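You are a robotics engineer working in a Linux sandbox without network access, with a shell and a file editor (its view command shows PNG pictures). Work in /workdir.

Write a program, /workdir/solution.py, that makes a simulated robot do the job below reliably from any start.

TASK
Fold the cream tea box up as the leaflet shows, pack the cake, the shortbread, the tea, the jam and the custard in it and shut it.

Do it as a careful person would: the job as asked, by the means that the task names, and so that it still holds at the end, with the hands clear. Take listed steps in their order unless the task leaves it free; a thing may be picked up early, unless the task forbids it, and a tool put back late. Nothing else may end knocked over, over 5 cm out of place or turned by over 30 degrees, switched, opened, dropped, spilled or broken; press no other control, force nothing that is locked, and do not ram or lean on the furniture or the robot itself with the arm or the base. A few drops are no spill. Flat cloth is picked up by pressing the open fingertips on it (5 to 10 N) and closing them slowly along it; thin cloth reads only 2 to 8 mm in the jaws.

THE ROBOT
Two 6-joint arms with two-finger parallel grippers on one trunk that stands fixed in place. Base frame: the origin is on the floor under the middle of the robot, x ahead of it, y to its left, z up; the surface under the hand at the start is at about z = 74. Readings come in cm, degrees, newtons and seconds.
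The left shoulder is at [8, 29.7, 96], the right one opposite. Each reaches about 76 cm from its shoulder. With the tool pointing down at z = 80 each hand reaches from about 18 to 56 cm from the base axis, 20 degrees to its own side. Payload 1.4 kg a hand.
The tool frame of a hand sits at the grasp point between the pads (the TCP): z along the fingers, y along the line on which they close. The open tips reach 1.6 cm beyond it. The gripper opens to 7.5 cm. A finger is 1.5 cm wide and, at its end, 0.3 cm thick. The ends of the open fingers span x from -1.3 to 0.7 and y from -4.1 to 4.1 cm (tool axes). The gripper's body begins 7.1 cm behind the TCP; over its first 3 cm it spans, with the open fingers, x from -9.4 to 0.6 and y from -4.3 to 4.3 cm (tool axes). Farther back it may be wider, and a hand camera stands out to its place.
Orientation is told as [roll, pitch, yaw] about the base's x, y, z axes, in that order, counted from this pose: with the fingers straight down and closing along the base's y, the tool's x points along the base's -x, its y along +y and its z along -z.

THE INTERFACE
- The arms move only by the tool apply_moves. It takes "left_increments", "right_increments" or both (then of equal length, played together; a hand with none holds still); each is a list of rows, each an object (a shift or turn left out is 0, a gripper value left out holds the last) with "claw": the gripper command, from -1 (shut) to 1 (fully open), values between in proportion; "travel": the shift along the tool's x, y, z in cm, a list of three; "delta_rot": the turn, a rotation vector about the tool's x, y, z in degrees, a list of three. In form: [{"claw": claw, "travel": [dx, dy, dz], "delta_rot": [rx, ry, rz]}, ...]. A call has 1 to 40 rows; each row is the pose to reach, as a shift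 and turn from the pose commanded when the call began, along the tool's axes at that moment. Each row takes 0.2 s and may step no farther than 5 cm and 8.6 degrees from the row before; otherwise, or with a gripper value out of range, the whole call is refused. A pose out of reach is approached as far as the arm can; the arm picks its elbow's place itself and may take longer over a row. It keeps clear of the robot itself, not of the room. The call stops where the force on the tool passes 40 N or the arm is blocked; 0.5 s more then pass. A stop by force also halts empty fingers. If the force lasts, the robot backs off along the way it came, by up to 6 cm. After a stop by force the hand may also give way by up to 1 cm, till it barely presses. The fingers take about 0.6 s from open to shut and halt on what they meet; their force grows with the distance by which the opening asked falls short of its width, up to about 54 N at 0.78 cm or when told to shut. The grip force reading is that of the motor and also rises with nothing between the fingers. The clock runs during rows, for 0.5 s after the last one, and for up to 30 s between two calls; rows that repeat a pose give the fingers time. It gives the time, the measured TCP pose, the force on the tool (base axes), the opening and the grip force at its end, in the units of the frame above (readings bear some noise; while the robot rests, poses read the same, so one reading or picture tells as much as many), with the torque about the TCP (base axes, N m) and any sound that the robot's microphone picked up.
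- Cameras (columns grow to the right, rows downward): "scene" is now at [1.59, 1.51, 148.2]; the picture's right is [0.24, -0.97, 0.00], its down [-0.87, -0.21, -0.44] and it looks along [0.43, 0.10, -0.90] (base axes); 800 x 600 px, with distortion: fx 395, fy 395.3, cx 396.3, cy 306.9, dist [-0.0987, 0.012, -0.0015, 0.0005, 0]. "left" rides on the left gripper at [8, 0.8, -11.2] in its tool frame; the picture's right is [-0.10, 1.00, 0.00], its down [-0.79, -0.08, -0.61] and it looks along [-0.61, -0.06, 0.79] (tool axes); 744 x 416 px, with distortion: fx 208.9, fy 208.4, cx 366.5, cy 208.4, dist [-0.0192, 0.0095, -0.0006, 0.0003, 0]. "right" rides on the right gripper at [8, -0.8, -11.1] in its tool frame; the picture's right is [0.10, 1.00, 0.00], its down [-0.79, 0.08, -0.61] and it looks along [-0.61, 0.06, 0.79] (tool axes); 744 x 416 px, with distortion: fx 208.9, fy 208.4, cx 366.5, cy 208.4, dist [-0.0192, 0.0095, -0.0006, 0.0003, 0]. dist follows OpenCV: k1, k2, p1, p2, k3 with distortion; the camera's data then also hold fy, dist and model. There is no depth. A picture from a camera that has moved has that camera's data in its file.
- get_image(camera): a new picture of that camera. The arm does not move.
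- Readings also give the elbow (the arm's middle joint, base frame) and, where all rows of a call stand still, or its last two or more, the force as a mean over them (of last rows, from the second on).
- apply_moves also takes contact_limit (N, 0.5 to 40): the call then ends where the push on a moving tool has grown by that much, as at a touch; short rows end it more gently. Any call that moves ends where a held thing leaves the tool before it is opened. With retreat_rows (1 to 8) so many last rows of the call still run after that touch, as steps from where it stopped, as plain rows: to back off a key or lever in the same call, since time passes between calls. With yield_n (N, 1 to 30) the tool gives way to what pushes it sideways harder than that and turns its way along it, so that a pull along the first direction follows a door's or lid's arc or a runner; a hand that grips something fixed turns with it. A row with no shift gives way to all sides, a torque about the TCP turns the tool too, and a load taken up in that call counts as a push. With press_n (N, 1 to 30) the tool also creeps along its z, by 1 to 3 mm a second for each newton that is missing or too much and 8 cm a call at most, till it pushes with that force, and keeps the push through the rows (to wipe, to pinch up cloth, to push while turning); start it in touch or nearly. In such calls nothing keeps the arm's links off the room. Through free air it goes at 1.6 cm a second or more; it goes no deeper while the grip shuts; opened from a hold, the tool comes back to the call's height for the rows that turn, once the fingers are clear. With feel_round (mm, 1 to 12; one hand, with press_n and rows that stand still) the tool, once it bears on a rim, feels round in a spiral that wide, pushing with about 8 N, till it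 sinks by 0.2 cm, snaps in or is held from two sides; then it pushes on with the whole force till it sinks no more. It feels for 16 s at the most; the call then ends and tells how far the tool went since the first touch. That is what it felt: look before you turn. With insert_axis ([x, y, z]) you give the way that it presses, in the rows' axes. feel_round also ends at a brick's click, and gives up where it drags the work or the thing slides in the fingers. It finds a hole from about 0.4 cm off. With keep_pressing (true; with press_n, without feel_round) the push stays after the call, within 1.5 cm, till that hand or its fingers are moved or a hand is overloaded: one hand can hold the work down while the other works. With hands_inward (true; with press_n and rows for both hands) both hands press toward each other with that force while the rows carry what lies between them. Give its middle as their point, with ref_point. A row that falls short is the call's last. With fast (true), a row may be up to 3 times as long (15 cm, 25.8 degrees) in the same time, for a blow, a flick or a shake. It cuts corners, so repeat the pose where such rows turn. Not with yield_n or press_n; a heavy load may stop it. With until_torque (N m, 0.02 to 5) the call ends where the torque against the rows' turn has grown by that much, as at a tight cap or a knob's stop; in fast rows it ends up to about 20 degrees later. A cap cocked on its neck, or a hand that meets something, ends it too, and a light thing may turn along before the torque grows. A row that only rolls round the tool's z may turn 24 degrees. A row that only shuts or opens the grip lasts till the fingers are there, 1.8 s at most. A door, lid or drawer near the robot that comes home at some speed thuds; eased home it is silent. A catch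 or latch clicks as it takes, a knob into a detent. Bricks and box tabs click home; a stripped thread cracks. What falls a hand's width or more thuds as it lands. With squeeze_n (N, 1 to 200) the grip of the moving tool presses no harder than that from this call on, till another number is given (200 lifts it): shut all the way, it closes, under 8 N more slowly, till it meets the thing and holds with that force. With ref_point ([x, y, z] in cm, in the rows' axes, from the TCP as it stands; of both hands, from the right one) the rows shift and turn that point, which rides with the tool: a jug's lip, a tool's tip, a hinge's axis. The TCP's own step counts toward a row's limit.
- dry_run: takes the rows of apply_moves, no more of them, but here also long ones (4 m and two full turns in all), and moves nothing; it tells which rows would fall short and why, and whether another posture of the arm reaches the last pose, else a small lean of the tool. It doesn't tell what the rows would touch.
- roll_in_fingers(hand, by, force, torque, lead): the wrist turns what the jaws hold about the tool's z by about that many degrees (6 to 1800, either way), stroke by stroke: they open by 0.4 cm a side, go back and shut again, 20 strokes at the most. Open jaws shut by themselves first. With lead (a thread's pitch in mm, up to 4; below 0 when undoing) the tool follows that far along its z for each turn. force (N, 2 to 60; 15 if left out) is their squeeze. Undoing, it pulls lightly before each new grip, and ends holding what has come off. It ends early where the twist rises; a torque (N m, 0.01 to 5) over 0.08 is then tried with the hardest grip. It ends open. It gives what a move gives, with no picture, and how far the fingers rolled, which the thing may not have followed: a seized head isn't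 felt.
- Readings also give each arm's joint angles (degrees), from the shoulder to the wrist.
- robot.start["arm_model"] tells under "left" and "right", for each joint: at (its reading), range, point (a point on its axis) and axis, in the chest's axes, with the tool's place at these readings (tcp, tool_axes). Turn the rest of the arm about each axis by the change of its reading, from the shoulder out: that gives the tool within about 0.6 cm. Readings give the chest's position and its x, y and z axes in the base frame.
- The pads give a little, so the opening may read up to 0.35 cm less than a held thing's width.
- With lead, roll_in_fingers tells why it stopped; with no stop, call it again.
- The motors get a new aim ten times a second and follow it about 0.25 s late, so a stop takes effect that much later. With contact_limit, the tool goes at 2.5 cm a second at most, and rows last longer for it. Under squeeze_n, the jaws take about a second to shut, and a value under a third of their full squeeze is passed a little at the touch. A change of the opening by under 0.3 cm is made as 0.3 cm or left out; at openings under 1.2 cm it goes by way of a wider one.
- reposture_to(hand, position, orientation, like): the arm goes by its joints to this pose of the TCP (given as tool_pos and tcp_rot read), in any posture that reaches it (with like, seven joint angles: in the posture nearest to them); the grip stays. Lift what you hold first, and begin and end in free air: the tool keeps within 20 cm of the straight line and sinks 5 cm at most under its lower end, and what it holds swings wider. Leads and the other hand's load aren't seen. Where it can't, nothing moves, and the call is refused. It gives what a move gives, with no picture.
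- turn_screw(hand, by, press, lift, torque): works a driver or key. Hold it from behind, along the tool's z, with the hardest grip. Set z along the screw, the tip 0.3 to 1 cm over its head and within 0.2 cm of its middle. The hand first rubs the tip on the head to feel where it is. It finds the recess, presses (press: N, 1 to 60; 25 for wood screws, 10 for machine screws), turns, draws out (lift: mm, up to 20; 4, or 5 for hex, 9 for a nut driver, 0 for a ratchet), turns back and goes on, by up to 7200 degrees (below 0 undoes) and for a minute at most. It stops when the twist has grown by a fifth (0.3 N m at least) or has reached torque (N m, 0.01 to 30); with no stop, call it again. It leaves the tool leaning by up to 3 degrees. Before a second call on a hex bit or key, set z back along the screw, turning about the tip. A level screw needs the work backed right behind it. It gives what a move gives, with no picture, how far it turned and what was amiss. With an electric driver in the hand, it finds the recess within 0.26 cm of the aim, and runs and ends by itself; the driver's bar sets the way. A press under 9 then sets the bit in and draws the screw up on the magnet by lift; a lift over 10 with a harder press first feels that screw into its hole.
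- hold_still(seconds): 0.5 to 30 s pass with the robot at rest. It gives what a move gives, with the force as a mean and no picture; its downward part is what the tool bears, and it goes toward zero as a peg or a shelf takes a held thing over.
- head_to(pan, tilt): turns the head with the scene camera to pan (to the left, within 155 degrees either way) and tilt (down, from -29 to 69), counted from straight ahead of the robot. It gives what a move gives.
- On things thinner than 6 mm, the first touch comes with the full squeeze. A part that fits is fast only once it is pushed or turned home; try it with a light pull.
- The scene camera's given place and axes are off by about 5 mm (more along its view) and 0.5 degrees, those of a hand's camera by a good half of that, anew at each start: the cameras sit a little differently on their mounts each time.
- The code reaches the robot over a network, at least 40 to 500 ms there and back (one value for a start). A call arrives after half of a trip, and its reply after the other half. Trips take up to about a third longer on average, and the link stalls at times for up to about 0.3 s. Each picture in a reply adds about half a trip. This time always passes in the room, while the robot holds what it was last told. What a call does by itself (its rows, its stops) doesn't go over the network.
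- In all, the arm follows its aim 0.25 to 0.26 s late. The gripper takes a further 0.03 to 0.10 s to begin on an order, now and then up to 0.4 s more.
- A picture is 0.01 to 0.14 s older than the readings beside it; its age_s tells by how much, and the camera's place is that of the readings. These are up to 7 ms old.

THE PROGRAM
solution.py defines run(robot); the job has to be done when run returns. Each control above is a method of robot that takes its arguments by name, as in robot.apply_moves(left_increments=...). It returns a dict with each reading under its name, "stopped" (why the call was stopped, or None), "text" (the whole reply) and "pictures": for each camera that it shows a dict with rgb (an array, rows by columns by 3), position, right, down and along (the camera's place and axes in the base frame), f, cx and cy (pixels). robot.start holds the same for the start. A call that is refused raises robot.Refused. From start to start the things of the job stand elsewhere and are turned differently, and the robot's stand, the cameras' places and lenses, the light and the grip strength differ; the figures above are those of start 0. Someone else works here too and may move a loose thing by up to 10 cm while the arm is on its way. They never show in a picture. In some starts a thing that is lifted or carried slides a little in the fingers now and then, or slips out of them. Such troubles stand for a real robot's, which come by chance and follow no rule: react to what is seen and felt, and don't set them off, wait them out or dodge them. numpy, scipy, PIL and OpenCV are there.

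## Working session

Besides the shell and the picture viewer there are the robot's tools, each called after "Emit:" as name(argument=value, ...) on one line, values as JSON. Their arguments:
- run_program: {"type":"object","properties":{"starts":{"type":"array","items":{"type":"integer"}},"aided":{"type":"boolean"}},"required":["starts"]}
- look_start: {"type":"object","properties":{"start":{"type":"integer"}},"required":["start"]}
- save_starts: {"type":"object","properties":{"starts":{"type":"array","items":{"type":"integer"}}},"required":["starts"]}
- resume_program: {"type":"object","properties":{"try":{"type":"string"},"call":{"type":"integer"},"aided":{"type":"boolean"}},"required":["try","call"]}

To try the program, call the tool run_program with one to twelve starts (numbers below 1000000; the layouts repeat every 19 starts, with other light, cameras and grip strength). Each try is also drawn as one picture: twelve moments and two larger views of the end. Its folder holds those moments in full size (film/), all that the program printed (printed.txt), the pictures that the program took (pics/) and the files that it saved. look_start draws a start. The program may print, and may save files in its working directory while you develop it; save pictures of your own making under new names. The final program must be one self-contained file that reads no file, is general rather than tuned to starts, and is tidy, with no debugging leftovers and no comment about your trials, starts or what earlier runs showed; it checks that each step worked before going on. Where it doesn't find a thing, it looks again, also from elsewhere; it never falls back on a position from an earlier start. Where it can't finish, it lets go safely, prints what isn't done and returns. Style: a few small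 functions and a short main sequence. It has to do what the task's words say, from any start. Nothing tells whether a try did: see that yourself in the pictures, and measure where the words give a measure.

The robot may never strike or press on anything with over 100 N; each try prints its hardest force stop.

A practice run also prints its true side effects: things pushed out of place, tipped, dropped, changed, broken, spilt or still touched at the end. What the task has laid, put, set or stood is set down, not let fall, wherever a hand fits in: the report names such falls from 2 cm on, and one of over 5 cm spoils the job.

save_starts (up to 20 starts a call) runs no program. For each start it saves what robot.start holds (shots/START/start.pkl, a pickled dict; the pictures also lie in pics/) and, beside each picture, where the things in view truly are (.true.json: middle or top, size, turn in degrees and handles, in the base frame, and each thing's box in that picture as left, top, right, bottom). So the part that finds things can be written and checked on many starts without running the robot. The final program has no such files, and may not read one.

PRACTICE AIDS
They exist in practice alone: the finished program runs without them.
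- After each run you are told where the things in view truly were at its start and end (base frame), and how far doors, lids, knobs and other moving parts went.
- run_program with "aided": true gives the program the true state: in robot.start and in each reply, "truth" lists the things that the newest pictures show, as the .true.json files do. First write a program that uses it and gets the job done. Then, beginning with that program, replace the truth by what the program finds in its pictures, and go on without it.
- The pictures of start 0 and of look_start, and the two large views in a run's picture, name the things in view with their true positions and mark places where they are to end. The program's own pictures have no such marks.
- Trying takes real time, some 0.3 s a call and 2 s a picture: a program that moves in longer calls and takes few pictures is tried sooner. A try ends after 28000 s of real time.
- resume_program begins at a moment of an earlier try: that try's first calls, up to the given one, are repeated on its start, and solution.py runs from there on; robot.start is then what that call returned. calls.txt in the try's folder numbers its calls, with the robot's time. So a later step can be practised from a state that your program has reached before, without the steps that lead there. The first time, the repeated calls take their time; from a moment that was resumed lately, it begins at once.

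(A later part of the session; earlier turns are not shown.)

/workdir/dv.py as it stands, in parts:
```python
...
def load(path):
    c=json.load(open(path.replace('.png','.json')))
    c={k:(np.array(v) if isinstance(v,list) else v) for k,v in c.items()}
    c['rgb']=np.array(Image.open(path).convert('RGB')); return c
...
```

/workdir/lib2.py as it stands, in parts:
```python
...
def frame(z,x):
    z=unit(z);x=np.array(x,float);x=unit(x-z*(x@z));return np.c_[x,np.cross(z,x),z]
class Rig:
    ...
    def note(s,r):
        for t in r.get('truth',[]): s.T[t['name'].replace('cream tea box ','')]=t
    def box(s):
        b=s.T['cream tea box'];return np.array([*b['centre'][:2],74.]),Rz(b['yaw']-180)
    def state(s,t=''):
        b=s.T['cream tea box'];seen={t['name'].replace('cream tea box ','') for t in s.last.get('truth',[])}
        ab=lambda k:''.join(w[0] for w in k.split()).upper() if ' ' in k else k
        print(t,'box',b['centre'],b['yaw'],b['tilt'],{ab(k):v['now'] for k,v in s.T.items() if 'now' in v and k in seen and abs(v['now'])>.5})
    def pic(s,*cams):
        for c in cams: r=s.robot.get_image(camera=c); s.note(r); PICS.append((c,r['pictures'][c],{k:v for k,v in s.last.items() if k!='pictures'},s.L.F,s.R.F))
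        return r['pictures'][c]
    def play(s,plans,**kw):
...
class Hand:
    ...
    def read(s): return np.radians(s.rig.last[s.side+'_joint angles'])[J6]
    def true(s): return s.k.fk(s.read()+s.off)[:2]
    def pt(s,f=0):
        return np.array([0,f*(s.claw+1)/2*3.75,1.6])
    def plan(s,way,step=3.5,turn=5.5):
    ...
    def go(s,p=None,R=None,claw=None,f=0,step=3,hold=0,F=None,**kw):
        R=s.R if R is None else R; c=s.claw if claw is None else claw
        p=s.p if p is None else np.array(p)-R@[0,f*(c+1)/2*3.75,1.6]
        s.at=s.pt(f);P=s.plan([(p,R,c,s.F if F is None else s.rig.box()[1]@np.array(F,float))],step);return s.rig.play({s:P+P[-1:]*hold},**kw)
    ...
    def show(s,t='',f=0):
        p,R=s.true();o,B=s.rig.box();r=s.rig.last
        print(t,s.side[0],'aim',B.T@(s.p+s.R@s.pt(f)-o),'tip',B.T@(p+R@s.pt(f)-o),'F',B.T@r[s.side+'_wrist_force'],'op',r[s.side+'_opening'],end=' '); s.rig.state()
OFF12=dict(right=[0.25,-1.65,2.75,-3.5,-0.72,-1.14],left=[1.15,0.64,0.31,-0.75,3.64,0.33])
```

```bash
cd /workdir; cat kin.py lib2.py; echo -------; tail -n 70 solution.py; cat sheet.py
```

```text
import numpy as np, time, pickle
from scipy.spatial.transform import Rotation as Rot
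R0=np.diag([-1.,1,-1])
def rpy(r,p,y): return Rot.from_euler('xyz',[r,p,y],degrees=True).as_matrix()@R0
def rv(v): return Rot.from_rotvec(v).as_matrix()
def rodr(a,t):
    K=np.array([[0,-a[2],a[1]],[a[2],0,-a[0]],[-a[1],a[0],0]])
    return np.eye(3)+np.sin(t)*K+(1-np.cos(t))*K@K
J6=[0,1,3,4,5,6]
class Kin:
    def __init__(s,start,side):
        m=start['arm_model'][side]; c=np.array([0,0,96.])
        s.at=np.radians(m['at'])[J6]; s.pt=np.array(m['point'])[J6]+c; s.ax=np.array(m['axis'])[J6]
        s.ax/=np.linalg.norm(s.ax,axis=1)[:,None]
        s.lim=np.radians(m['range'])[J6]; s.tcp=np.array(m['tcp'])+c
        s.R=Rot.from_matrix(np.array(m['tool_axes']).T).as_matrix()
    def fk(s,q):
        R=np.eye(3);t=np.zeros(3);P=[];A=[]
        for i in range(6):
            P.append(R@s.pt[i]+t);A.append(R@s.ax[i])
            Q=rodr(s.ax[i],q[i]-s.at[i]); t=t+R@(s.pt[i]-Q@s.pt[i]); R=R@Q
        p=R@s.tcp+t;P=np.array(P);A=np.array(A)
        return p,R@s.R,np.vstack([np.cross(A,p-P).T,A.T]),P
    def ik(s,p,R,q=None):
        q=s.at.copy() if q is None else q.copy()
        for _ in range(60):
            p0,R0_,J,_=s.fk(q)
            e=np.r_[p-p0,Rot.from_matrix(R@R0_.T).as_rotvec()*20];J=J*np.array([1,1,1,20,20,20])[:,None]
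            if np.abs(e).max()<1e-3: break
            d=np.linalg.solve(J.T@J+.05*np.eye(6),J.T@e); d*=min(1,.4/np.abs(d).max()); q=np.clip(q+d,s.lim[:,0],s.lim[:,1])
        return q,np.abs(e).max()
KP=np.array([80,80,80,20,10,10.]);LOG=[];PICS=[]
np.set_printoptions(suppress=True,precision=2,linewidth=170)
def unit(v): v=np.array(v,float); return v/np.linalg.norm(v)
def Rz(d): return rodr(np.array([0,0,1.]),np.radians(d))
def frame(z,x):
    z=unit(z);x=np.array(x,float);x=unit(x-z*(x@z));return np.c_[x,np.cross(z,x),z]
class Rig:
    def __init__(s,robot,off,cmd=None):
        s.robot=robot;s.last=robot.start;s.L=Hand(s,'left',off['left']);s.R=Hand(s,'right',off['right']);s.n=0
        s.T={}; s.note(robot.start)
    def note(s,r):
        for t in r.get('truth',[]): s.T[t['name'].replace('cream tea box ','')]=t
    def box(s):
        b=s.T['cream tea box'];return np.array([*b['centre'][:2],74.]),Rz(b['yaw']-180)
    def state(s,t=''):
        b=s.T['cream tea box'];seen={t['name'].replace('cream tea box ','') for t in s.last.get('truth',[])}
        ab=lambda k:''.join(w[0] for w in k.split()).upper() if ' ' in k else k
        print(t,'box',b['centre'],b['yaw'],b['tilt'],{ab(k):v['now'] for k,v in s.T.items() if 'now' in v and k in seen and abs(v['now'])>.5})
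    def pic(s,*cams):
        for c in cams: r=s.robot.get_image(camera=c); s.note(r); PICS.append((c,r['pictures'][c],{k:v for k,v in s.last.items() if k!='pictures'},s.L.F,s.R.F))
        return r['pictures'][c]
    def play(s,plans,**kw):
        n=max(len(p) for p in plans.values())
        plans={h:p+p[-1:]*(n-len(p)) for h,p in plans.items()}
        for i in range(0,n,40):
            r=s.robot.apply_moves(**{h.side+'_increments':h.enc(p[i:i+40]) for h,p in plans.items()},**kw); s.n+=1
            for h,p in plans.items(): h.cp,h.cR=p[i:i+40][-1][:2]
            s.last=r; s.note(r)
            for h in plans: LOG.append((h.side,h.qc,h.q,h.read(),h.dir,h.F,np.array(r[h.side+'_wrist_force']),np.array(r[h.side+'_moment'])))
            ex=[l for l in r['text'].split('\n') if not l.startswith(('left_','right_','chest','head','clock','left joints allow','right joints allow'))]
            if ex: print('   !!',ex)
        return r
class Hand:
    TIP=np.array([0,0,1.6])
    def __init__(s,rig,side,off):
        s.rig=rig;s.side=side;s.k=Kin(rig.robot.start,side);s.off=np.radians(off);st=rig.robot.start
        s.cp=np.array(st[side+'_tool_pos'],float);s.cR=rpy(*st[side+'_tcp_rot']);s.claw=1.
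        s.q=s.read();s.p,s.R=s.true();s.bias=np.zeros(6);s.dir=np.zeros(6);s.F=np.zeros(3);s.fr=np.radians([.25,.9,.8,.7,.8,.7]);s.turn=s.q.copy();s.at=s.pt()
    def read(s): return np.radians(s.rig.last[s.side+'_joint angles'])[J6]
    def true(s): return s.k.fk(s.read()+s.off)[:2]
    def pt(s,f=0):
        return np.array([0,f*(s.claw+1)/2*3.75,1.6])
    def plan(s,way,step=3.5,turn=5.5):
        out=[];p,R=s.p,s.R;c0=s.claw;F0=s.F
        for w in way:
            q,Q=np.array(w[0],float),w[1];c=w[2] if len(w)>2 else c0;F=np.array(w[3],float) if len(w)>3 else F0
            r=Rot.from_matrix(R.T@Q).as_rotvec()
            n=max(1,int(np.ceil(max(np.linalg.norm(F-F0)/1.5,np.linalg.norm(q-p)/step,np.degrees(np.linalg.norm(r))/turn))))
            for i in range(1,n+1):
                s.q,e=s.k.ik(p+(q-p)*i/n,R@rv(r*i/n),s.q+s.off); s.q=s.q-s.off
                m=np.minimum(s.q-s.k.lim[:,0],s.k.lim[:,1]-s.q)
                if e>.05 or m.min()<0: print('   UNREACHABLE',s.side,q,e,np.degrees(s.q))
                s.q=np.clip(s.q,s.k.lim[:,0]+.01,s.k.lim[:,1]-.01)
                s.dir=np.clip(s.dir+(s.q-s.turn)/.003,-1,1);s.turn=s.q.copy()
                _,Rr,J,_=s.k.fk(s.q);f=F0+(F-F0)*i/n
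                tau=J.T@np.r_[f,np.cross(Rr@s.at,f)]/100
                s.qc=s.q+s.bias+s.dir*s.fr+tau/KP
                out.append((*s.k.fk(s.qc)[:2],c0+(c-c0)*i/n))
            p,R,c0,F0=q,Q,c,F
        s.p,s.R,s.claw,s.F=p,R,c0,F0
        return out
    def enc(s,rows):
        return [dict(claw=float(c),travel=(s.cR.T@(p-s.cp)).tolist(),delta_rot=Rot.from_matrix(s.cR.T@R).as_rotvec(degrees=True).tolist()) for p,R,c in rows]
    def go(s,p=None,R=None,claw=None,f=0,step=3,hold=0,F=None,**kw):
        R=s.R if R is None else R; c=s.claw if claw is None else claw
        p=s.p if p is None else np.array(p)-R@[0,f*(c+1)/2*3.75,1.6]
        s.at=s.pt(f);P=s.plan([(p,R,c,s.F if F is None else s.rig.box()[1]@np.array(F,float))],step);return s.rig.play({s:P+P[-1:]*hold},**kw)
    def settle(s,n=2):
        for _ in range(n):
            s.bias+=.8*(s.q-s.read()); s.go(hold=1)
    def show(s,t='',f=0):
        p,R=s.true();o,B=s.rig.box();r=s.rig.last
        print(t,s.side[0],'aim',B.T@(s.p+s.R@s.pt(f)-o),'tip',B.T@(p+R@s.pt(f)-o),'F',B.T@r[s.side+'_wrist_force'],'op',r[s.side+'_opening'],end=' '); s.rig.state()
OFF12=dict(right=[0.25,-1.65,2.75,-3.5,-0.72,-1.14],left=[1.15,0.64,0.31,-0.75,3.64,0.33])
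-------
            for h in plans: LOG.append((h.side,h.qc,h.q,h.read(),h.dir,h.F,np.array(r[h.side+'_wrist_force']),np.array(r[h.side+'_moment'])))
            ex=[l for l in r['text'].split('\n') if not l.startswith(('left_','right_','chest','head','clock','left joints allow','right joints allow'))]
            if ex: print('   !!',ex)
        return r
class Hand:
    TIP=np.array([0,0,1.6])
    def __init__(s,rig,side,off):
        s.rig=rig;s.side=side;s.k=Kin(rig.robot.start,side);s.off=np.radians(off);st=rig.robot.start
        s.cp=np.array(st[side+'_tool_pos'],float);s.cR=rpy(*st[side+'_tcp_rot']);s.claw=1.
        s.q=s.read();s.p,s.R=s.true();s.bias=np.zeros(6);s.dir=np.zeros(6);s.F=np.zeros(3);s.fr=np.radians([.25,.9,.8,.7,.8,.7]);s.turn=s.q.copy();s.at=s.pt()
    def read(s): return np.radians(s.rig.last[s.side+'_joint angles'])[J6]
    def true(s): return s.k.fk(s.read()+s.off)[:2]
    def pt(s,f=0):
        return np.array([0,f*(s.claw+1)/2*3.75,1.6])
    def plan(s,way,step=3.5,turn=5.5):
        out=[];p,R=s.p,s.R;c0=s.claw;F0=s.F
        for w in way:
            q,Q=np.array(w[0],float),w[1];c=w[2] if len(w)>2 else c0;F=np.array(w[3],float) if len(w)>3 else F0
            r=Rot.from_matrix(R.T@Q).as_rotvec()
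            n=max(1,int(np.ceil(max(np.linalg.norm(F-F0)/1.5,np.linalg.norm(q-p)/step,np.degrees(np.linalg.norm(r))/turn))))
            for i in range(1,n+1):
                s.q,e=s.k.ik(p+(q-p)*i/n,R@rv(r*i/n),s.q+s.off); s.q=s.q-s.off
                m=np.minimum(s.q-s.k.lim[:,0],s.k.lim[:,1]-s.q)
                if e>.05 or m.min()<0: print('   UNREACHABLE',s.side,q,e,np.degrees(s.q))
                s.q=np.clip(s.q,s.k.lim[:,0]+.01,s.k.lim[:,1]-.01)
                s.dir=np.clip(s.dir+(s.q-s.turn)/.003,-1,1);s.turn=s.q.copy()
                _,Rr,J,_=s.k.fk(s.q);f=F0+(F-F0)*i/n
                tau=J.T@np.r_[f,np.cross(Rr@s.at,f)]/100
                s.qc=s.q+s.bias+s.dir*s.fr+tau/KP
                out.append((*s.k.fk(s.qc)[:2],c0+(c-c0)*i/n))
            p,R,c0,F0=q,Q,c,F
        s.p,s.R,s.claw,s.F=p,R,c0,F0
        return out
    def enc(s,rows):
        return [dict(claw=float(c),travel=(s.cR.T@(p-s.cp)).tolist(),delta_rot=Rot.from_matrix(s.cR.T@R).as_rotvec(degrees=True).tolist()) for p,R,c in rows]
    def go(s,p=None,R=None,claw=None,f=0,step=3,hold=0,F=None,**kw):
        R=s.R if R is None else R; c=s.claw if claw is None else claw
        p=s.p if p is None else np.array(p)-R@[0,f*(c+1)/2*3.75,1.6]
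        s.at=s.pt(f);P=s.plan([(p,R,c,s.F if F is None else s.rig.box()[1]@np.array(F,float))],step);return s.rig.play({s:P+P[-1:]*hold},**kw)
    def settle(s,n=2):
        for _ in range(n):
            s.bias+=.8*(s.q-s.read()); s.go(hold=1)
    def show(s,t='',f=0):
        p,R=s.true();o,B=s.rig.box();r=s.rig.last
        print(t,s.side[0],'aim',B.T@(s.p+s.R@s.pt(f)-o),'tip',B.T@(p+R@s.pt(f)-o),'F',B.T@r[s.side+'_wrist_force'],'op',r[s.side+'_opening'],end=' '); s.rig.state()
OFF12=dict(right=[0.25,-1.65,2.75,-3.5,-0.72,-1.14],left=[1.15,0.64,0.31,-0.75,3.64,0.33])
def run(robot):
    g=Rig(robot,OFF12);L,R=g.L,g.R
    o,B=g.box();W=lambda *p:o+B@np.array(p,float)
    D=B@frame([0,0,-1],[-1,0,0])
    R.go(W(10,-6,15),D,-1);R.go(W(10,-6,1),hold=2);R.go(W(10,-6,.3),F=(0,0,-16),step=.7,hold=2);R.show()
    def Qt(t): t=np.radians(t);return B@frame([0,-np.sin(t),-np.cos(t)],[-1,0,0])
    X=12;Y=13.65
    L.go(W(X,Y+2,10),Qt(25),1,f=1);L.go(W(X,Y+1,1),f=1,hold=2)
    L.go(W(X,Y+.7,-.5),f=1,step=.5,F=(0,0,-1));L.show('down',1)
    L.go(W(X,Y,-.5),f=1,step=.2,F=(0,-2,-1));L.show('touch',1)
    L.go(W(X,Y,-.5),f=1,F=(0,-6,-1));L.show('push',1);g.pic('left')
    for z in (0,.4,.8,1.2):
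        L.go(W(X,Y,z),f=1,step=.2,F=(0,-6,1));L.show('up',1)
    g.pic('left')
    L.go(W(X,Y+1.5,1),f=1,F=(0,0,0));L.show('back',1)
    L.go(W(X,Y+1.5,.3),Qt(45),f=1,hold=2);L.go(W(X,Y+1,-.5),f=1,step=.5,F=(0,0,0));L.show('down',1)
    L.go(W(X,Y-.5,-.4),f=1,step=.3,F=(0,-1,0));L.show('in',1);g.pic('left')
    for r,a in ((4.8,8),(4.5,15),(4.3,30),(4.3,45)):
        a=np.radians(a)
        L.go(W(X,7.82+r*np.cos(a),r*np.sin(a)-.3),f=1,step=.5,F=(0,0,0));L.show('arc',1)
    g.pic('left','scene')
    L.go(W(X,16,0.5),f=1);L.show('away',1);g.pic('scene')
    g.last=robot.hold_still(seconds=10);g.note(g.last);g.state('later')
    pickle.dump((robot.start,LOG,PICS),open('log.pkl','wb'))
import sys,glob
from PIL import Image,ImageDraw
def sheet(files,out,cols=2,scale=1,rot=False):
    ims=[Image.open(f).convert('RGB') for f in files]
    if rot: ims=[i.rotate(180) if i.width==744 else i for i in ims]
    ims=[i.resize((int(i.width*scale),int(i.height*scale)),Image.LANCZOS) for i in ims]
    w=max(i.width for i in ims);h=max(i.height for i in ims)
    W=Image.new('RGB',(w*cols,h*((len(ims)+cols-1)//cols)))
    d=ImageDraw.Draw(W)
    for k,(i,f) in enumerate(zip(ims,files)):
        W.paste(i,((k%cols)*w,(k//cols)*h)); d.text(((k%cols)*w+3,(k//cols)*h+3),f.split('/')[-1],fill=(255,0,0))
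    W.save(out)
if __name__=='__main__':
    sheet(sys.argv[4:],'v/'+sys.argv[1]+'.png',int(sys.argv[2]),float(sys.argv[3]),True)
```

View /workdir/start0/pics/000_scene.png

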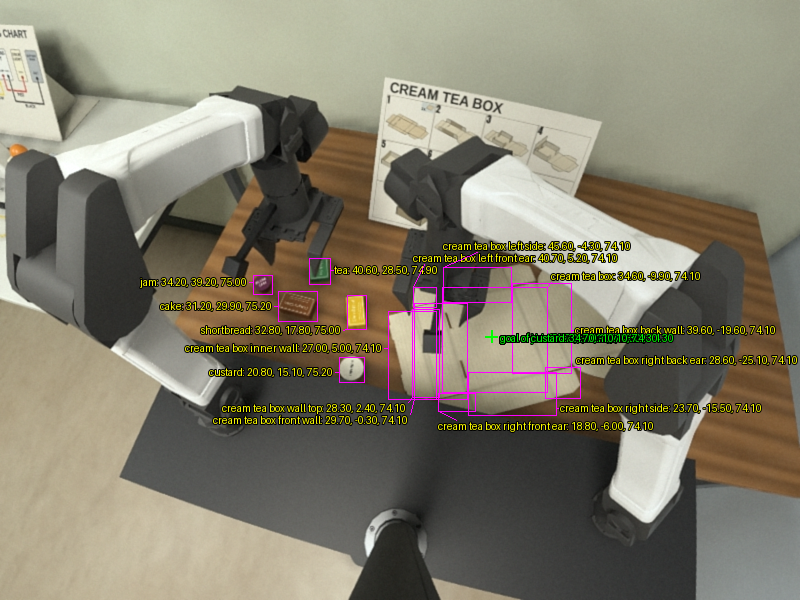

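```bash
cd /workdir; ls v runs/008_start12 runs/008_start12/pics; cat shots/12/pics/000_scene.true.json | python3 -c "
import json,sys
for t in json.load(sys.stdin)['things']: print(t)"; python3 - <<'E'
import json
for n in range(19):
    T=json.load(open(f'/workdir/shots/{n}/pics/000_scene.true.json'))['things']
    b=[t for t in T if t['name']=='cream tea box'][0]
    print(n,b['centre'][:2],round(b['yaw']%360-180),[(t['name'],t['centre'][:2]) for t in T if not t['name'].startswith('cream tea') and 'centre' in t])
E
```

```text
runs/008_start12:
calls.txt
film
film.png
log.pkl
pics
printed.txt
solution.py

runs/008_start12/pics:
000_left.json
000_left.png
000_right.json
000_right.png
000_scene.json
000_scene.png
011_left.json
011_left.png
017_left.json
017_left.png
023_left.json
023_left.png
029_left.json
029_left.png
030_scene.json
030_scene.png
032_scene.json
032_scene.png

v:
a.png
b.png
c.png
sheet0.png
sheet1.png
sheet2.png
sheet3.png
{'name': 'cream tea box', 'centre': [35.7, -11.5, 74.1], 'size': [19.3, 16.3, 0.3], 'yaw': -174.0, 'tilt': 0, 'foot_top_z': [74.0, 74.3], 'box': [381, 277, 477, 372]}
{'name': 'cake', 'centre': [28.0, 19.8, 75.2], 'size': [7.0, 4.0, 2.4], 'yaw': 87.0, 'tilt': 0, 'foot_top_z': [74.0, 76.4], 'box': [259, 359, 298, 384]}
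{'name': 'cream tea box inside', 'top': [35.8, -11.6, 74.3], 'size': [16.6, 12.6], 'yaw': -174.0}
{'name': 'shortbread', 'centre': [48.1, 17.0, 75.0], 'size': [6.6, 3.6, 2.0], 'yaw': 75.0, 'tilt': 0, 'foot_top_z': [74.0, 76.0], 'box': [276, 274, 310, 295]}
{'name': 'tea', 'centre': [39.1, 18.6, 74.9], 'size': [5.0, 4.2, 1.8], 'yaw': -14.0, 'tilt': 0, 'foot_top_z': [74.0, 75.8], 'box': [272, 309, 298, 334]}
{'name': 'jam', 'centre': [27.2, 11.1, 75.0], 'size': [3.8, 3.8, 2.0], 'yaw': -2.0, 'tilt': 0, 'foot_top_z': [74.0, 76.0], 'box': [312, 360, 332, 380]}
{'name': 'custard', 'centre': [57.2, 1.7, 75.2], 'size': [4.6, 4.6, 2.4], 'yaw': -178.0, 'tilt': 0, 'foot_top_z': [74.0, 76.4], 'box': [347, 234, 367, 255]}
{'name': 'cream tea box right lid wing', 'centre': [26.8, -34.0, 74.1], 'handles': [[25.2, -35.4, 74.1]], 'moves': 'turns', 'axis': [-0.1, 0.99, 0.0], 'pivot': [28.8, -33.4, 74.1], 'now': 0.0, 'shut_open': [90.0, 0.0], 'box': [503, 332, 565, 362]}
{'name': 'cream tea box inner wall', 'centre': [34.0, 5.2, 74.1], 'handles': [[33.8, 7.0, 74.1]], 'moves': 'turns', 'axis': [0.99, 0.1, 0.0], 'pivot': [34.3, 2.6, 74.1], 'now': -0.0, 'shut_open': [90.0, 0.0], 'box': [331, 297, 371, 382]}
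{'name': 'cream tea box lid flap', 'centre': [38.9, -42.3, 74.1], 'handles': [[39.1, -43.8, 74.1]], 'moves': 'turns', 'axis': [-0.99, -0.1, 0.0], 'pivot': [38.7, -40.1, 74.1], 'now': 0.0, 'shut_open': [90.0, 0.0], 'box': [535, 264, 580, 329]}
{'name': 'cream tea box lid', 'centre': [37.9, -32.5, 74.1], 'moves': 'turns', 'axis': [-0.99, -0.1, 0.0], 'pivot': [37.1, -24.9, 74.1], 'now': 0.0, 'shut_open': [90.0, 0.0], 'box': [473, 262, 566, 347]}
{'name': 'cream tea box wall top', 'centre': [34.3, 2.3, 74.1], 'moves': 'turns', 'axis': [0.99, 0.1, 0.0], 'pivot': [34.4, 1.9, 74.1], 'now': -0.0, 'shut_open': [90.0, 0.0], 'box': [354, 297, 374, 378]}
{'name': 'cream tea box front wall', 'centre': [34.6, -0.7, 74.1], 'moves': 'turns', 'axis': [0.99, 0.1, 0.0], 'pivot': [34.9, -3.4, 74.1], 'now': -0.0, 'shut_open': [90.0, 0.0], 'box': [356, 291, 399, 379]}
{'name': 'cream tea box right back ear', 'centre': [24.6, -23.4, 74.1], 'handles': [[25.3, -25.6, 74.1]], 'moves': 'turns', 'axis': [-0.99, -0.1, 0.0], 'pivot': [24.2, -20.5, 74.1], 'now': 0.0, 'shut_open': [90.0, 0.0], 'box': [476, 350, 509, 378]}
{'name': 'cream tea box left front ear', 'centre': [46.9, 0.5, 74.1], 'handles': [[45.6, 2.6, 74.1]], 'moves': 'turns', 'axis': [0.99, 0.1, 0.0], 'pivot': [47.3, -2.4, 74.1], 'now': -0.0, 'shut_open': [90.0, 0.0], 'box': [352, 272, 382, 295]}
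{'name': 'cream tea box back wall', 'centre': [36.9, -22.2, 74.1], 'moves': 'turns', 'axis': [-0.99, -0.1, 0.0], 'pivot': [36.6, -19.6, 74.1], 'now': -0.0, 'shut_open': [90.0, 0.0], 'box': [450, 272, 501, 355]}
0 [34.6, -9.9] 27 [('cake', [31.2, 29.9]), ('shortbread', [32.8, 17.8]), ('tea', [40.6, 28.5]), ('jam', [34.2, 39.2]), ('custard', [20.8, 15.1])]
1 [33.1, -22.9] -3 [('cake', [52.2, -2.5]), ('shortbread', [36.6, 24.0]), ('tea', [21.9, 7.5]), ('jam', [31.8, 7.8]), ('custard', [41.8, 1.2])]
2 [42.8, -23.3] -8 [('cake', [35.3, 20.6]), ('shortbread', [26.8, 9.7]), ('tea', [55.1, 5.8]), ('jam', [44.3, 3.0]), ('custard', [27.2, -0.9])]
3 [38.4, -22.6] 19 [('cake', [43.0, 5.7]), ('shortbread', [47.1, 22.6]), ('tea', [32.4, 3.3]), ('jam', [26.5, 11.3]), ('custard', [58.4, -11.4])]
4 [32.5, -9.1] -33 [('cake', [25.2, 30.5]), ('shortbread', [46.8, 20.2]), ('tea', [25.9, 16.0]), ('jam', [38.4, 17.5]), ('custard', [43.0, 36.0])]
5 [45.4, -21.0] -48 [('cake', [54.9, 7.4]), ('shortbread', [32.3, 4.3]), ('tea', [39.9, 19.5]), ('jam', [49.0, 19.8]), ('custard', [70.2, 7.3])]
6 [41.8, -16.9] -5 [('cake', [59.2, 16.5]), ('shortbread', [54.1, 6.3]), ('tea', [46.9, 18.9]), ('jam', [38.0, 13.2]), ('custard', [50.8, 12.2])]
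7 [48.2, -12.0] -4 [('cake', [52.2, 27.4]), ('shortbread', [61.7, 10.5]), ('tea', [34.5, 14.9]), ('jam', [43.3, 13.2]), ('custard', [32.3, 23.3])]
8 [34.8, -15.5] 5 [('cake', [54.5, 5.1]), ('shortbread', [42.7, 30.0]), ('tea', [54.8, 31.1]), ('jam', [39.7, 21.8]), ('custard', [35.4, 13.8])]
9 [39.3, -10.7] -3 [('cake', [24.3, 31.7]), ('shortbread', [30.7, 14.3]), ('tea', [47.9, 35.7]), ('jam', [53.3, 17.2]), ('custard', [43.6, 19.3])]
10 [44.5, -21.6] 7 [('cake', [53.9, 15.2]), ('shortbread', [62.6, 8.1]), ('tea', [48.0, 6.6]), ('jam', [37.3, 3.1]), ('custard', [38.2, 12.0])]
11 [40.7, -27.3] -16 [('cake', [35.2, 6.7]), ('shortbread', [56.6, 3.1]), ('tea', [30.9, -2.9]), ('jam', [40.1, 17.2]), ('custard', [49.4, 2.5])]
12 [35.7, -11.5] 6 [('cake', [28.0, 19.8]), ('shortbread', [48.1, 17.0]), ('tea', [39.1, 18.6]), ('jam', [27.2, 11.1]), ('custard', [57.2, 1.7])]
13 [41.0, -4.9] 31 [('cake', [55.2, 13.0]), ('shortbread', [64.5, 20.8]), ('tea', [34.1, 24.0]), ('jam', [47.1, 27.6]), ('custard', [48.7, 35.7])]
14 [31.5, -12.4] -5 [('cake', [48.8, 9.8]), ('shortbread', [46.7, 30.6]), ('tea', [25.9, 15.7]), ('jam', [35.7, 18.8]), ('custard', [32.5, 31.4])]
15 [36.2, -4.6] -17 [('cake', [41.8, 20.6]), ('shortbread', [23.2, 19.6]), ('tea', [52.8, 18.1]), ('jam', [59.9, 24.1]), ('custard', [36.7, 29.9])]
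16 [28.1, -14.9] -6 [('cake', [54.6, 18.5]), ('shortbread', [38.5, 10.9]), ('tea', [22.0, 13.4]), ('jam', [34.5, 18.1]), ('custard', [32.5, 29.8])]
17 [45.8, -20.6] -22 [('cake', [55.6, 10.3]), ('shortbread', [45.9, 26.9]), ('tea', [25.7, 1.8]), ('jam', [27.1, 13.5]), ('custard', [36.0, 16.0])]
18 [45.8, -19.4] 6 [('cake', [56.4, 14.0]), ('shortbread', [34.6, 22.5]), ('tea', [47.9, 10.2]), ('jam', [47.2, 28.4]), ('custard', [35.6, 12.3])]
```

```bash
cd /workdir; for r in 005 006 007 008; do echo == $r; cut -c1-230 runs/${r}_start12/printed.txt | head -60; done; tail -n 25 runs/006_start12/solution.py
```

```text
== 005
 r aim [-0. -3.  1.] tip [ 0.   -2.68  1.45] F [0.95 0.4  2.1 ] op 0.0  box [35.7, -11.5, 74.1] -174.0 0 {}
 r aim [-0.  -3.  -1.7] tip [ 0.26 -2.66  0.27] F [-2.6   0.17 11.4 ] op 0.0  box [35.7, -11.5, 74.1] -174.0 0 {}
tilt 0 l aim [ 4.9  21.01  1.  ] tip [ 5.27 20.89  1.42] F [0.67 0.63 1.8 ] op 7.51  box [35.8, -11.5, 74.1] -174.0 0 {}
down l aim [ 4.9  21.01 -0.8 ] tip [ 5.19 20.86 -0.37] F [0.75 0.42 2.3 ] op 7.51  box [35.8, -11.5, 74.1] -174.0 0 {}
in l aim [ 4.9  19.51 -0.8 ] tip [ 5.05 20.29 -0.3 ] F [-4.54  7.52  3.7 ] op 7.48  box [35.8, -11.5, 74.1] -174.0 0 {}
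in l aim [ 4.9  18.51 -0.8 ] tip [ 5.01 19.49 -0.23] F [-4.46  7.31  3.2 ] op 7.48  box [35.8, -11.5, 74.1] -174.0 0 {}
in l aim [ 4.9  17.51 -0.8 ] tip [ 5.07 18.49 -0.18] F [-3.47  6.2   3.8 ] op 7.48  box [35.8, -11.5, 74.1] -174.0 0 {}
up l aim [ 4.9  17.51  0.  ] tip [ 5.02 18.32 -0.15] F [-2.56  5.3   2.  ] op 7.48  box [35.8, -11.5, 74.1] -174.0 0 {}
up l aim [ 4.9  17.51  0.7 ] tip [ 4.6  17.88 -0.11] F [-4.55  3.6  -0.5 ] op 7.51  box [35.8, -11.5, 74.1] -174.0 0 {}
up l aim [ 4.9  17.51  1.5 ] tip [ 4.46 18.01  0.2 ] F [-1.78  2.2  -2.  ] op 7.51  box [35.8, -11.5, 74.1] -174.0 0 {}
up l aim [ 4.9  17.51  3.  ] tip [ 4.1  18.33  0.82] F [ 0.55 -0.46 -2.5 ] op 7.51  box [35.8, -11.5, 74.1] -174.0 0 {}
away l aim [ 4.9  22.01  4.  ] tip [ 4.14 22.1   2.75] F [ 5.05 -3.65 -2.  ] op 7.51  box [35.8, -11.5, 74.1] -174.0 0 {}
tilt 20 l aim [ 4.9  21.01  1.  ] tip [ 5.23 20.95  1.28] F [0.91 0.01 1.4 ] op 7.51  box [35.8, -11.5, 74.1] -174.0 0 {}
down l aim [ 4.9  21.01 -0.8 ] tip [ 5.27 20.89 -0.43] F [0.33 0.27 3.  ] op 7.51  box [35.8, -11.5, 74.1] -174.0 0 {}
in l aim [ 4.9  19.51 -0.8 ] tip [ 5.02 20.5  -0.53] F [-4.07  5.25  4.3 ] op 7.51  box [35.8, -11.5, 74.1] -174.0 0 {}
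in l aim [ 4.9  18.51 -0.8 ] tip [ 5.01 19.99 -0.56] F [-4.18  6.17  6.3 ] op 7.51  box [35.8, -11.5, 74.1] -174.0 0 {}
in l aim [ 4.9  17.51 -0.8 ] tip [ 4.9  19.37 -0.53] F [-4.06  7.26  4.7 ] op 7.51  box [35.8, -11.5, 74.1] -174.0 0 {}
up l aim [ 4.9  17.51  0.  ] tip [ 4.95 19.41 -0.52] F [-2.24  6.47  1.6 ] op 7.51  box [35.8, -11.5, 74.1] -174.0 0 {}
up l aim [ 4.9  17.51  0.7 ] tip [ 4.93 19.38 -0.39] F [-2.02  5.64 -0.7 ] op 7.51  box [35.8, -11.5, 74.1] -174.0 0 {}
up l aim [ 4.9  17.51  1.5 ] tip [ 4.72 19.44 -0.23] F [ 0.15  4.31 -1.7 ] op 7.51  box [35.8, -11.5, 74.1] -174.0 0 {'FW': 1.0}
up l aim [ 4.9  17.51  3.  ] tip [ 4.28 18.38  1.06] F [ 1.43  0.25 -3.3 ] op 7.51  box [35.8, -11.5, 74.1] -174.0 0 {'FW': 1.0}
away l aim [ 4.9  22.01  4.  ] tip [ 4.9  22.    2.82] F [ 4.58 -2.39 -1.9 ] op 7.51  box [35.8, -11.5, 74.1] -174.0 0 {'FW': 1.0}
tilt 45 l aim [ 4.9  21.01  1.  ] tip [ 5.13 21.13  1.06] F [-0.86  1.4   3.  ] op 7.51  box [35.8, -11.5, 74.1] -174.0 0 {'FW': 1.0}
down l aim [ 4.9  21.01 -0.8 ] tip [ 4.97 21.16 -0.53] F [-1.26  2.34  5.1 ] op 7.51  box [35.8, -11.5, 74.1] -174.0 0 {'FW': 1.0}
in l aim [ 4.9  19.51 -0.8 ] tip [ 4.96 20.25 -0.51] F [-2.04  5.44  5.5 ] op 7.51  box [35.8, -11.5, 74.1] -174.0 0 {'FW': 1.0}
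in l aim [ 4.9  18.51 -0.8 ] tip [ 4.92 19.45 -0.55] F [-4.92  5.85  7.4 ] op 7.51  box [35.8, -11.5, 74.1] -174.0 0 {'FW': 0.9}
in l aim [ 4.83 17.82 -0.8 ] tip [ 4.96 19.33 -0.48] F [-5.51 10.73  7.  ] op 7.51  box [35.9, -11.8, 74.1] -174.0 0 {'FW': 0.9}
up l aim [ 4.83 17.82  0.  ] tip [ 4.92 19.35 -0.48] F [-2.52  8.51  3.8 ] op 7.51  box [35.9, -11.8, 74.1] -174.0 0 {'FW': 0.9}
up l aim [ 4.83 17.82  0.7 ] tip [ 4.92 19.37 -0.43] F [-0.39  6.78  1.3 ] op 7.51  box [35.9, -11.8, 74.1] -174.0 0 {'FW': 0.9}
up l aim [ 4.83 17.82  1.5 ] tip [ 4.98 19.35 -0.41] F [ 1.08  4.51 -2.1 ] op 7.51  box [35.9, -11.8, 74.1] -174.0 0 {'FW': 0.8}
up l aim [ 4.83 17.82  3.  ] tip [ 4.19 18.34  1.27] F [-0.64 -0.34 -2.9 ] op 7.51  box [35.9, -11.8, 74.1] -174.0 0 {'IW': 1.0, 'WT': 1.3}
away l aim [ 4.83 22.32  4.  ] tip [ 5.28 22.1   2.98] F [ 3.95 -0.72 -2.1 ] op 7.51  box [35.9, -11.8, 74.1] -174.0 0 {'IW': 1.0, 'WT': 1.3}
== 006
 r aim [-0. -3.  1.] tip [-0.26 -3.07  0.83] F [0.76 0.52 2.2 ] op 0.0  box [35.7, -11.5, 74.1] -174.0 0 {}
 r aim [-0.  -3.   0.3] tip [-0.52 -3.15  0.21] F [-0.52  0.76 18.  ] op 0.0  box [35.7, -11.5, 74.1] -174.0 0 {}
tilt 25 l aim [-0.  20.5  0.5] tip [-0.15 20.62  0.47] F [0.81 1.02 2.  ] op 7.51  box [35.7, -11.5, 74.1] -174.0 0 {}
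down l aim [-0.  20.5 -0.5] tip [-0.39 20.88 -0.49] F [-0.14  2.53  8.5 ] op 7.48  box [35.7, -11.5, 74.1] -174.0 0 {}
in l aim [-0.  19.1 -0.5] tip [-0.42 20.7  -0.46] F [-3.7   8.83  7.8 ] op 7.51  box [35.7, -11.5, 74.1] -174.0 0 {}
push l aim [-0.09 19.21 -0.5 ] tip [-0.19 19.1  -0.4 ] F [-2.15  7.26  2.5 ] op 7.51  box [35.8, -11.6, 74.1] -174.0 0 {}
up l aim [-0.09 19.21 -0.5 ] tip [-0.21 19.08 -0.39] F [-2.27  6.17  0.6 ] op 7.51  box [35.8, -11.6, 74.1] -174.0 0 {}
up l aim [-0.09 19.21  0.  ] tip [-0.11 19.   -0.01] F [-1.07  6.05 -4.3 ] op 7.51  box [35.8, -11.6, 74.1] -174.0 0 {'FW': 1.3}
up l aim [-0.09 19.16  0.5 ] tip [-0.07 18.96  0.57] F [-0.28  3.05 -4.5 ] op 7.51  box [35.8, -11.6, 74.1] -174.0 0 {'IW': 1.2, 'WT': 1.5, 'FW': 1.7}
up l aim [-0.09 19.11  1.  ] tip [ 1.04 16.11  2.41] F [ 0.29  1.78 -2.5 ] op 7.51  box [35.8, -11.6, 74.1] -174.0 0 {'IW': 1.2, 'WT': 1.3, 'FW': 0.6}
away l aim [-0.09 22.11  2.  ] tip [-0.53 21.8   1.81] F [ 2.76 -2.4  -2.7 ] op 7.51  box [35.8, -11.6, 74.1] -174.0 0 {'IW': 1.2, 'WT': 1.3, 'FW': 0.6}
tilt 12 l aim [-0.09 20.61  0.5 ] tip [-0.21 20.77  0.54] F [ 0.6  -0.06  3.2 ] op 7.51  box [35.8, -11.6, 74.1] -174.0 0 {'IW': 1.2, 'WT': 1.3, 'FW': 0.6}
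down l aim [-0.09 20.61 -0.5 ] tip [-0.46 21.02 -0.57] F [-0.01  1.81  8.6 ] op 7.48  box [35.8, -11.6, 74.1] -174.0 0 {'IW': 1.2, 'WT': 1.3, 'FW': 0.6}
in l aim [-0.09 19.21 -0.5 ] tip [-0.46 20.24 -0.5 ] F [-4.2   4.97  2.6 ] op 7.51  box [35.8, -11.6, 74.1] -174.0 0 {'IW': 1.2, 'WT': 1.3, 'FW': 0.6}
push l aim [-0.09 19.21 -0.5 ] tip [-0.18 18.97 -0.37] F [-3.2   7.78  1.8 ] op 7.51  box [35.8, -11.6, 74.1] -174.0 0 {'IW': 1.2, 'WT': 1.3, 'FW': 0.6}
up l aim [-0.09 19.21 -0.5 ] tip [-0.15 18.95 -0.27] F [-2.89  7.95  0.  ] op 7.51  box [35.8, -11.6, 74.1] -174.0 0 {'IW': 1.2, 'WT': 1.3, 'FW': 1.1}
   !! ['left hand out of reach, approached as far as the arm can: row 1 (row 1: the arm would meet the other arm; short by 1.3 cm and 1.0 degrees)']
up l aim [-0.09 19.21  0.  ] tip [-0.15 18.9  -0.2 ] F [-2.17  7.07 -0.6 ] op 7.51  box [35.8, -11.6, 74.1] -174.0 0 {'IW': 1.2, 'WT': 1.3, 'FW': 1.1}
   !! ['left hand out of reach, approached as far as the arm can: row 2 (row 2: the arm would meet the other arm; short by 0.5 cm and 0.0 degrees)']
up l aim [-0.09 19.16  0.5 ] tip [-0.18 18.93 -0.2 ] F [-1.86  7.13 -1.  ] op 7.51  box [35.8, -11.6, 74.1] -174.0 0 {'IW': 1.2, 'WT': 1.3, 'FW': 1.2}
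   !! ['left hand out of reach, approached as far as the arm can: row 2 (row 2: the arm would meet the other arm; short by 0.5 cm and 0.0 degrees)']
up l aim [-0.09 19.11  1.  ] tip [-0.1  18.9  -0.17] F [-1.1   6.75 -0.9 ] op 7.51  box [35.8, -11.6, 74.1] -174.0 0 {'IW': 1.2, 'WT': 1.3, 'FW': 1.2}
away l aim [-0.09 22.11  2.  ] tip [-0.73 22.26 -0.43] F [ 3.26 -2.45 -2.  ] op 7.51  box [35.8, -11.6, 74.1] -174.0 0 {'IW': 1.2, 'WT': 1.2, 'FW': 0.6}
== 007
 r aim [-6.  -5.   0.3] tip [-6.64 -5.13  0.15] F [ 0.64  0.34 18.3 ] op 0.0  box [35.7, -11.5, 74.1] -174.0 0 {}
down l aim [ 0.  20.  -0.5] tip [-0.11 20.2  -0.45] F [1.08 1.7  5.3 ] op 7.48  box [35.7, -11.5, 74.1] -174.0 0 {}
push l aim [-0.1  19.11 -0.5 ] tip [ 0.31 15.73  1.01] F [-2.41  1.96  1.3 ] op 7.51  box [35.8, -11.5, 74.1] -174.0 0 {}
up l aim [-0.1  19.11  0.2 ] tip [ 0.41 15.05  2.22] F [ 0.57 -0.36 -3.3 ] op 7.51  box [35.8, -11.5, 74.1] -174.0 0 {}
back l aim [-0.1  20.61  0.2 ] tip [-0.41 20.05  0.14] F [ 2.62 -2.79 -2.1 ] op 7.51  box [35.8, -11.5, 74.1] -174.0 0 {}
down l aim [-0.1  20.01 -0.5 ] tip [-0.49 20.37 -0.45] F [-4.24  3.66  5.3 ] op 7.48  box [35.8, -11.5, 74.1] -174.0 0 {}
in l aim [-0.1  18.61 -0.5 ] tip [-0.2  19.05 -0.28] F [-4.    8.87  6.2 ] op 7.51  box [35.8, -11.5, 74.1] -174.0 0 {}
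in l aim [-0.1  18.11  0.  ] tip [-0.22 19.02 -0.22] F [-1.45  9.2  -0.6 ] op 7.51  box [35.8, -11.5, 74.1] -174.0 0 {}
arc l aim [-0.09 17.67  1.02] tip [-0.15 19.09 -0.12] F [ 0.84  5.14 -3.4 ] op 7.51  box [35.8, -11.6, 74.1] -174.0 0 {}
arc l aim [-0.09 16.95  2.03] tip [-0.17 19.01  0.34] F [-0.75  7.22 -3.3 ] op 7.51  box [35.8, -11.6, 74.1] -174.0 0 {'IW': 0.9, 'WT': 1.1, 'FW': 1.5}
arc l aim [-0.34 16.07  2.44] tip [-0.26 18.91  0.35] F [ 0.52  9.39 -3.8 ] op 7.51  box [35.8, -11.9, 74.1] -175.0 0 {'IW': 1.1, 'WT': 1.2, 'FW': 1.1}
arc l aim [-0.5  14.68  2.24] tip [-0.2  15.03  1.99] F [-3.07  2.02  3.3 ] op 7.51  box [35.8, -12.6, 74.1] -176.0 0 {'IW': 1.1, 'WT': 1.1}
arc l aim [-0.44 13.14  1.95] tip [-0.21 13.24  1.99] F [-2.89  3.11  2.6 ] op 7.51  box [35.8, -12.6, 74.1] -176.0 0 {'IW': 1.1, 'WT': 1.1}
arc l aim [-0.42 12.43  2.88] tip [-0.57 12.63  2.52] F [ 0.06  0.9  -3.7 ] op 7.51  box [35.8, -12.6, 74.1] -176.0 0 {'IW': 1.1, 'WT': 1.1}
away l aim [-0.79 23.09  0.5 ] tip [-0.97 23.28  0.15] F [ 0.95 -2.17 -1.6 ] op 7.51  box [35.8, -12.6, 74.1] -176.0 0 {'IW': 1.1, 'WT': 1.1}
later box [35.8, -12.6, 74.1] -176.0 0 {'IW': 1.1, 'WT': 1.1}
== 008
 r aim [10.  -6.   0.3] tip [ 9.44 -5.92  0.27] F [-0.93 -0.2  18.2 ] op 0.0  box [35.7, -11.5, 74.1] -174.0 0 {}
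down l aim [12.   14.35 -0.5 ] tip [11.73 14.7  -0.57] F [-0.64  1.58  3.9 ] op 7.51  box [35.7, -11.5, 74.1] -174.0 0 {}
touch l aim [12.   13.65 -0.5 ] tip [11.69 13.4  -0.31] F [-7.43  4.9   1.  ] op 7.51  box [35.7, -11.5, 74.1] -174.0 0 {}
push l aim [12.   13.65 -0.5 ] tip [11.18 11.47  0.47] F [-5.15  3.66  1.4 ] op 7.51  box [35.7, -11.5, 74.1] -174.0 0 {}
up l aim [12.   13.65  0.  ] tip [11.29 11.16  0.72] F [ 1.2   0.88 -2.1 ] op 7.51  box [35.7, -11.5, 74.1] -174.0 0 {}
up l aim [12.   13.65  0.4 ] tip [11.34 11.07  0.86] F [ 0.26  0.58 -3.9 ] op 7.51  box [35.7, -11.5, 74.1] -174.0 0 {}
up l aim [12.   13.65  0.8 ] tip [11.45 11.    1.35] F [-0.1   0.01 -3.6 ] op 7.51  box [35.7, -11.5, 74.1] -174.0 0 {}
up l aim [12.   13.65  1.2 ] tip [11.59 10.89  1.96] F [ 0.48 -0.25 -3.2 ] op 7.51  box [35.7, -11.5, 74.1] -174.0 0 {}
back l aim [12.   15.15  1.  ] tip [11.82 14.67  0.41] F [ 5.49 -4.2  -2.  ] op 7.51  box [35.7, -11.5, 74.1] -174.0 0 {}
down l aim [12.   14.65 -0.5 ] tip [12.14 14.7  -0.27] F [-5.98  2.44  2.2 ] op 7.51  box [35.7, -11.5, 74.1] -174.0 0 {}
in l aim [12.   13.15 -0.4 ] tip [11.97 12.78  0.12] F [-5.44  2.78  2.2 ] op 7.51  box [35.7, -11.5, 74.1] -174.0 0 {}
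arc l aim [12.   12.57  0.37] tip [12.09 12.58  0.48] F [-2.17  2.34 -1.6 ] op 7.51  box [35.7, -11.5, 74.1] -174.0 0 {}
arc l aim [12.   12.17  0.86] tip [12.   12.28  0.69] F [-1.5   1.06 -1.6 ] op 7.51  box [35.7, -11.5, 74.1] -174.0 0 {}
arc l aim [12.   11.54  1.85] tip [11.72 11.8   1.04] F [ 0.52  0.15 -4.1 ] op 7.51  box [35.7, -11.5, 74.1] -174.0 0 {}
arc l aim [12.   10.86  2.74] tip [11.74 11.13  1.93] F [-0.85  0.49 -3.3 ] op 7.51  box [35.7, -11.5, 74.1] -174.0 0 {}
away l aim [12.  16.   0.5] tip [11.7  16.44 -0.12] F [ 4.53 -0.88 -2.1 ] op 7.51  box [35.7, -11.5, 74.1] -174.0 0 {}
later box [35.7, -11.5, 74.1] -174.0 0 {}
    def settle(s,n=2):
        for _ in range(n):
            s.bias+=.8*(s.q-s.read()); s.go(hold=1)
    def show(s,t='',f=0):
        p,R=s.true();o,B=s.rig.box();r=s.rig.last
        print(t,s.side[0],'aim',B.T@(s.p+s.R@s.pt(f)-o),'tip',B.T@(p+R@s.pt(f)-o),'F',B.T@r[s.side+'_wrist_force'],'op',r[s.side+'_opening'],end=' '); s.rig.state()
OFF12=dict(right=[0.25,-1.65,2.75,-3.5,-0.72,-1.14],left=[1.15,0.64,0.31,-0.75,3.64,0.33])
def run(robot):
    g=Rig(robot,OFF12);L,R=g.L,g.R
    o,B=g.box();W=lambda *p:o+B@np.array(p,float)
    D=B@frame([0,0,-1],[0,-1,0])
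    R.go(W(0,-3,15),D,-1);R.go(W(0,-3,1),hold=2);R.show();R.go(W(0,-3,.3),F=(0,0,-16),step=.7,hold=2);R.show()
    for tilt,X in ((25,0),(12,0)):
        t=np.radians(tilt)
        Q=B@frame([0,-np.sin(t),-np.cos(t)],[-1,0,0])
        L.go(W(X,21.5,10),Q,1,f=1);L.go(W(X,20.5,2),f=1);L.go(W(X,20.5,.5),f=1,step=.5);L.show(f'tilt {tilt}',1);g.pic('left')
        L.go(W(X,20.5,-.5),f=1,step=.5,F=(0,0,-3));L.show('down',1);g.pic('left')
        L.go(W(X,19.1,-.5),f=1,step=.4,F=(0,-3,-3));L.show('in',1)
        L.go(W(X,19.1,-.5),f=1,F=(0,-9,-2));L.show('push',1);g.pic('left')
        L.go(W(X,19.1,-.5),f=1,F=(0,-9,2));L.show('up',1)
        for z in (0,.5,1):
            L.go(W(X,19.1-z*.1,z),f=1,step=.3,F=(0,-9,2));L.show('up',1)
        g.pic('left','scene')
        L.go(W(X,22,2),f=1,F=(0,0,0));L.show('away',1)
    pickle.dump((robot.start,LOG,PICS),open('log.pkl','wb'))
```

```bash
cd /workdir; python3 - <<'E'
s=open('lib2.py').read()
s=s.replace("KP=np.array([80,80,80,20,10,10.])","KP=np.array([80,80,80,20,20,20.])")
s=s.replace("claw=float(c),","claw=float(c if s.over is None else s.over),").replace("s.claw=1.\n","s.claw=1.;s.over=None\n")
open('lib2.py','w').write(s)
E
cat kin.py lib2.py > solution.py; cat >> solution.py <<'E'
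def run(robot):
    g=Rig(robot,OFF12);L,R=g.L,g.R
    o,B=g.box();W=lambda *p:o+B@np.array(p,float)
    L.go((25,40,100))
    def Q(t): t=np.radians(t);return B@frame([np.sin(t),0,-np.cos(t)],[0,-1,0])
    f=1 if (B.T@Q(0))[0,1]>0 else -1
    print('inner finger',f)
    R.go(W(-8.3,0,10),Q(2.3),1,f=f);R.go(W(-8.3,0,1.5),f=f,hold=2);R.show('above',f);g.pic('right','scene')
    R.go(W(-8.3,0,.3),f=f,step=.5,hold=1);R.at=R.pt(0)
    P=R.plan([(R.p,R.R,1,(0,0,-16))]);g.play({R:P+P[-1:]*2});R.show('down',f);R.show('down',-f);g.pic('right')
    R.over=-1
    g.play({R:P[-1:]*5},squeeze_n=8);R.show('shut',f);print(g.last['right_gripper_force']);g.pic('right')
    for t in (-2,-6,-10,-15,-20):
        R.go(W(-8.3,0,.3),Q(t),f=f,step=.5);R.show(f'roll {t}',f);print(g.last['right_gripper_force']);g.pic('right')
    g.pic('scene')
    R.over=None
    R.go(hold=3);R.show('open',f);R.go(W(-8.3,0,10),f=f,F=(0,0,0));R.show('up',f);g.pic('right','scene')
    g.last=robot.hold_still(seconds=10);g.note(g.last);g.state('later')
E
```

```text
(no output)
```

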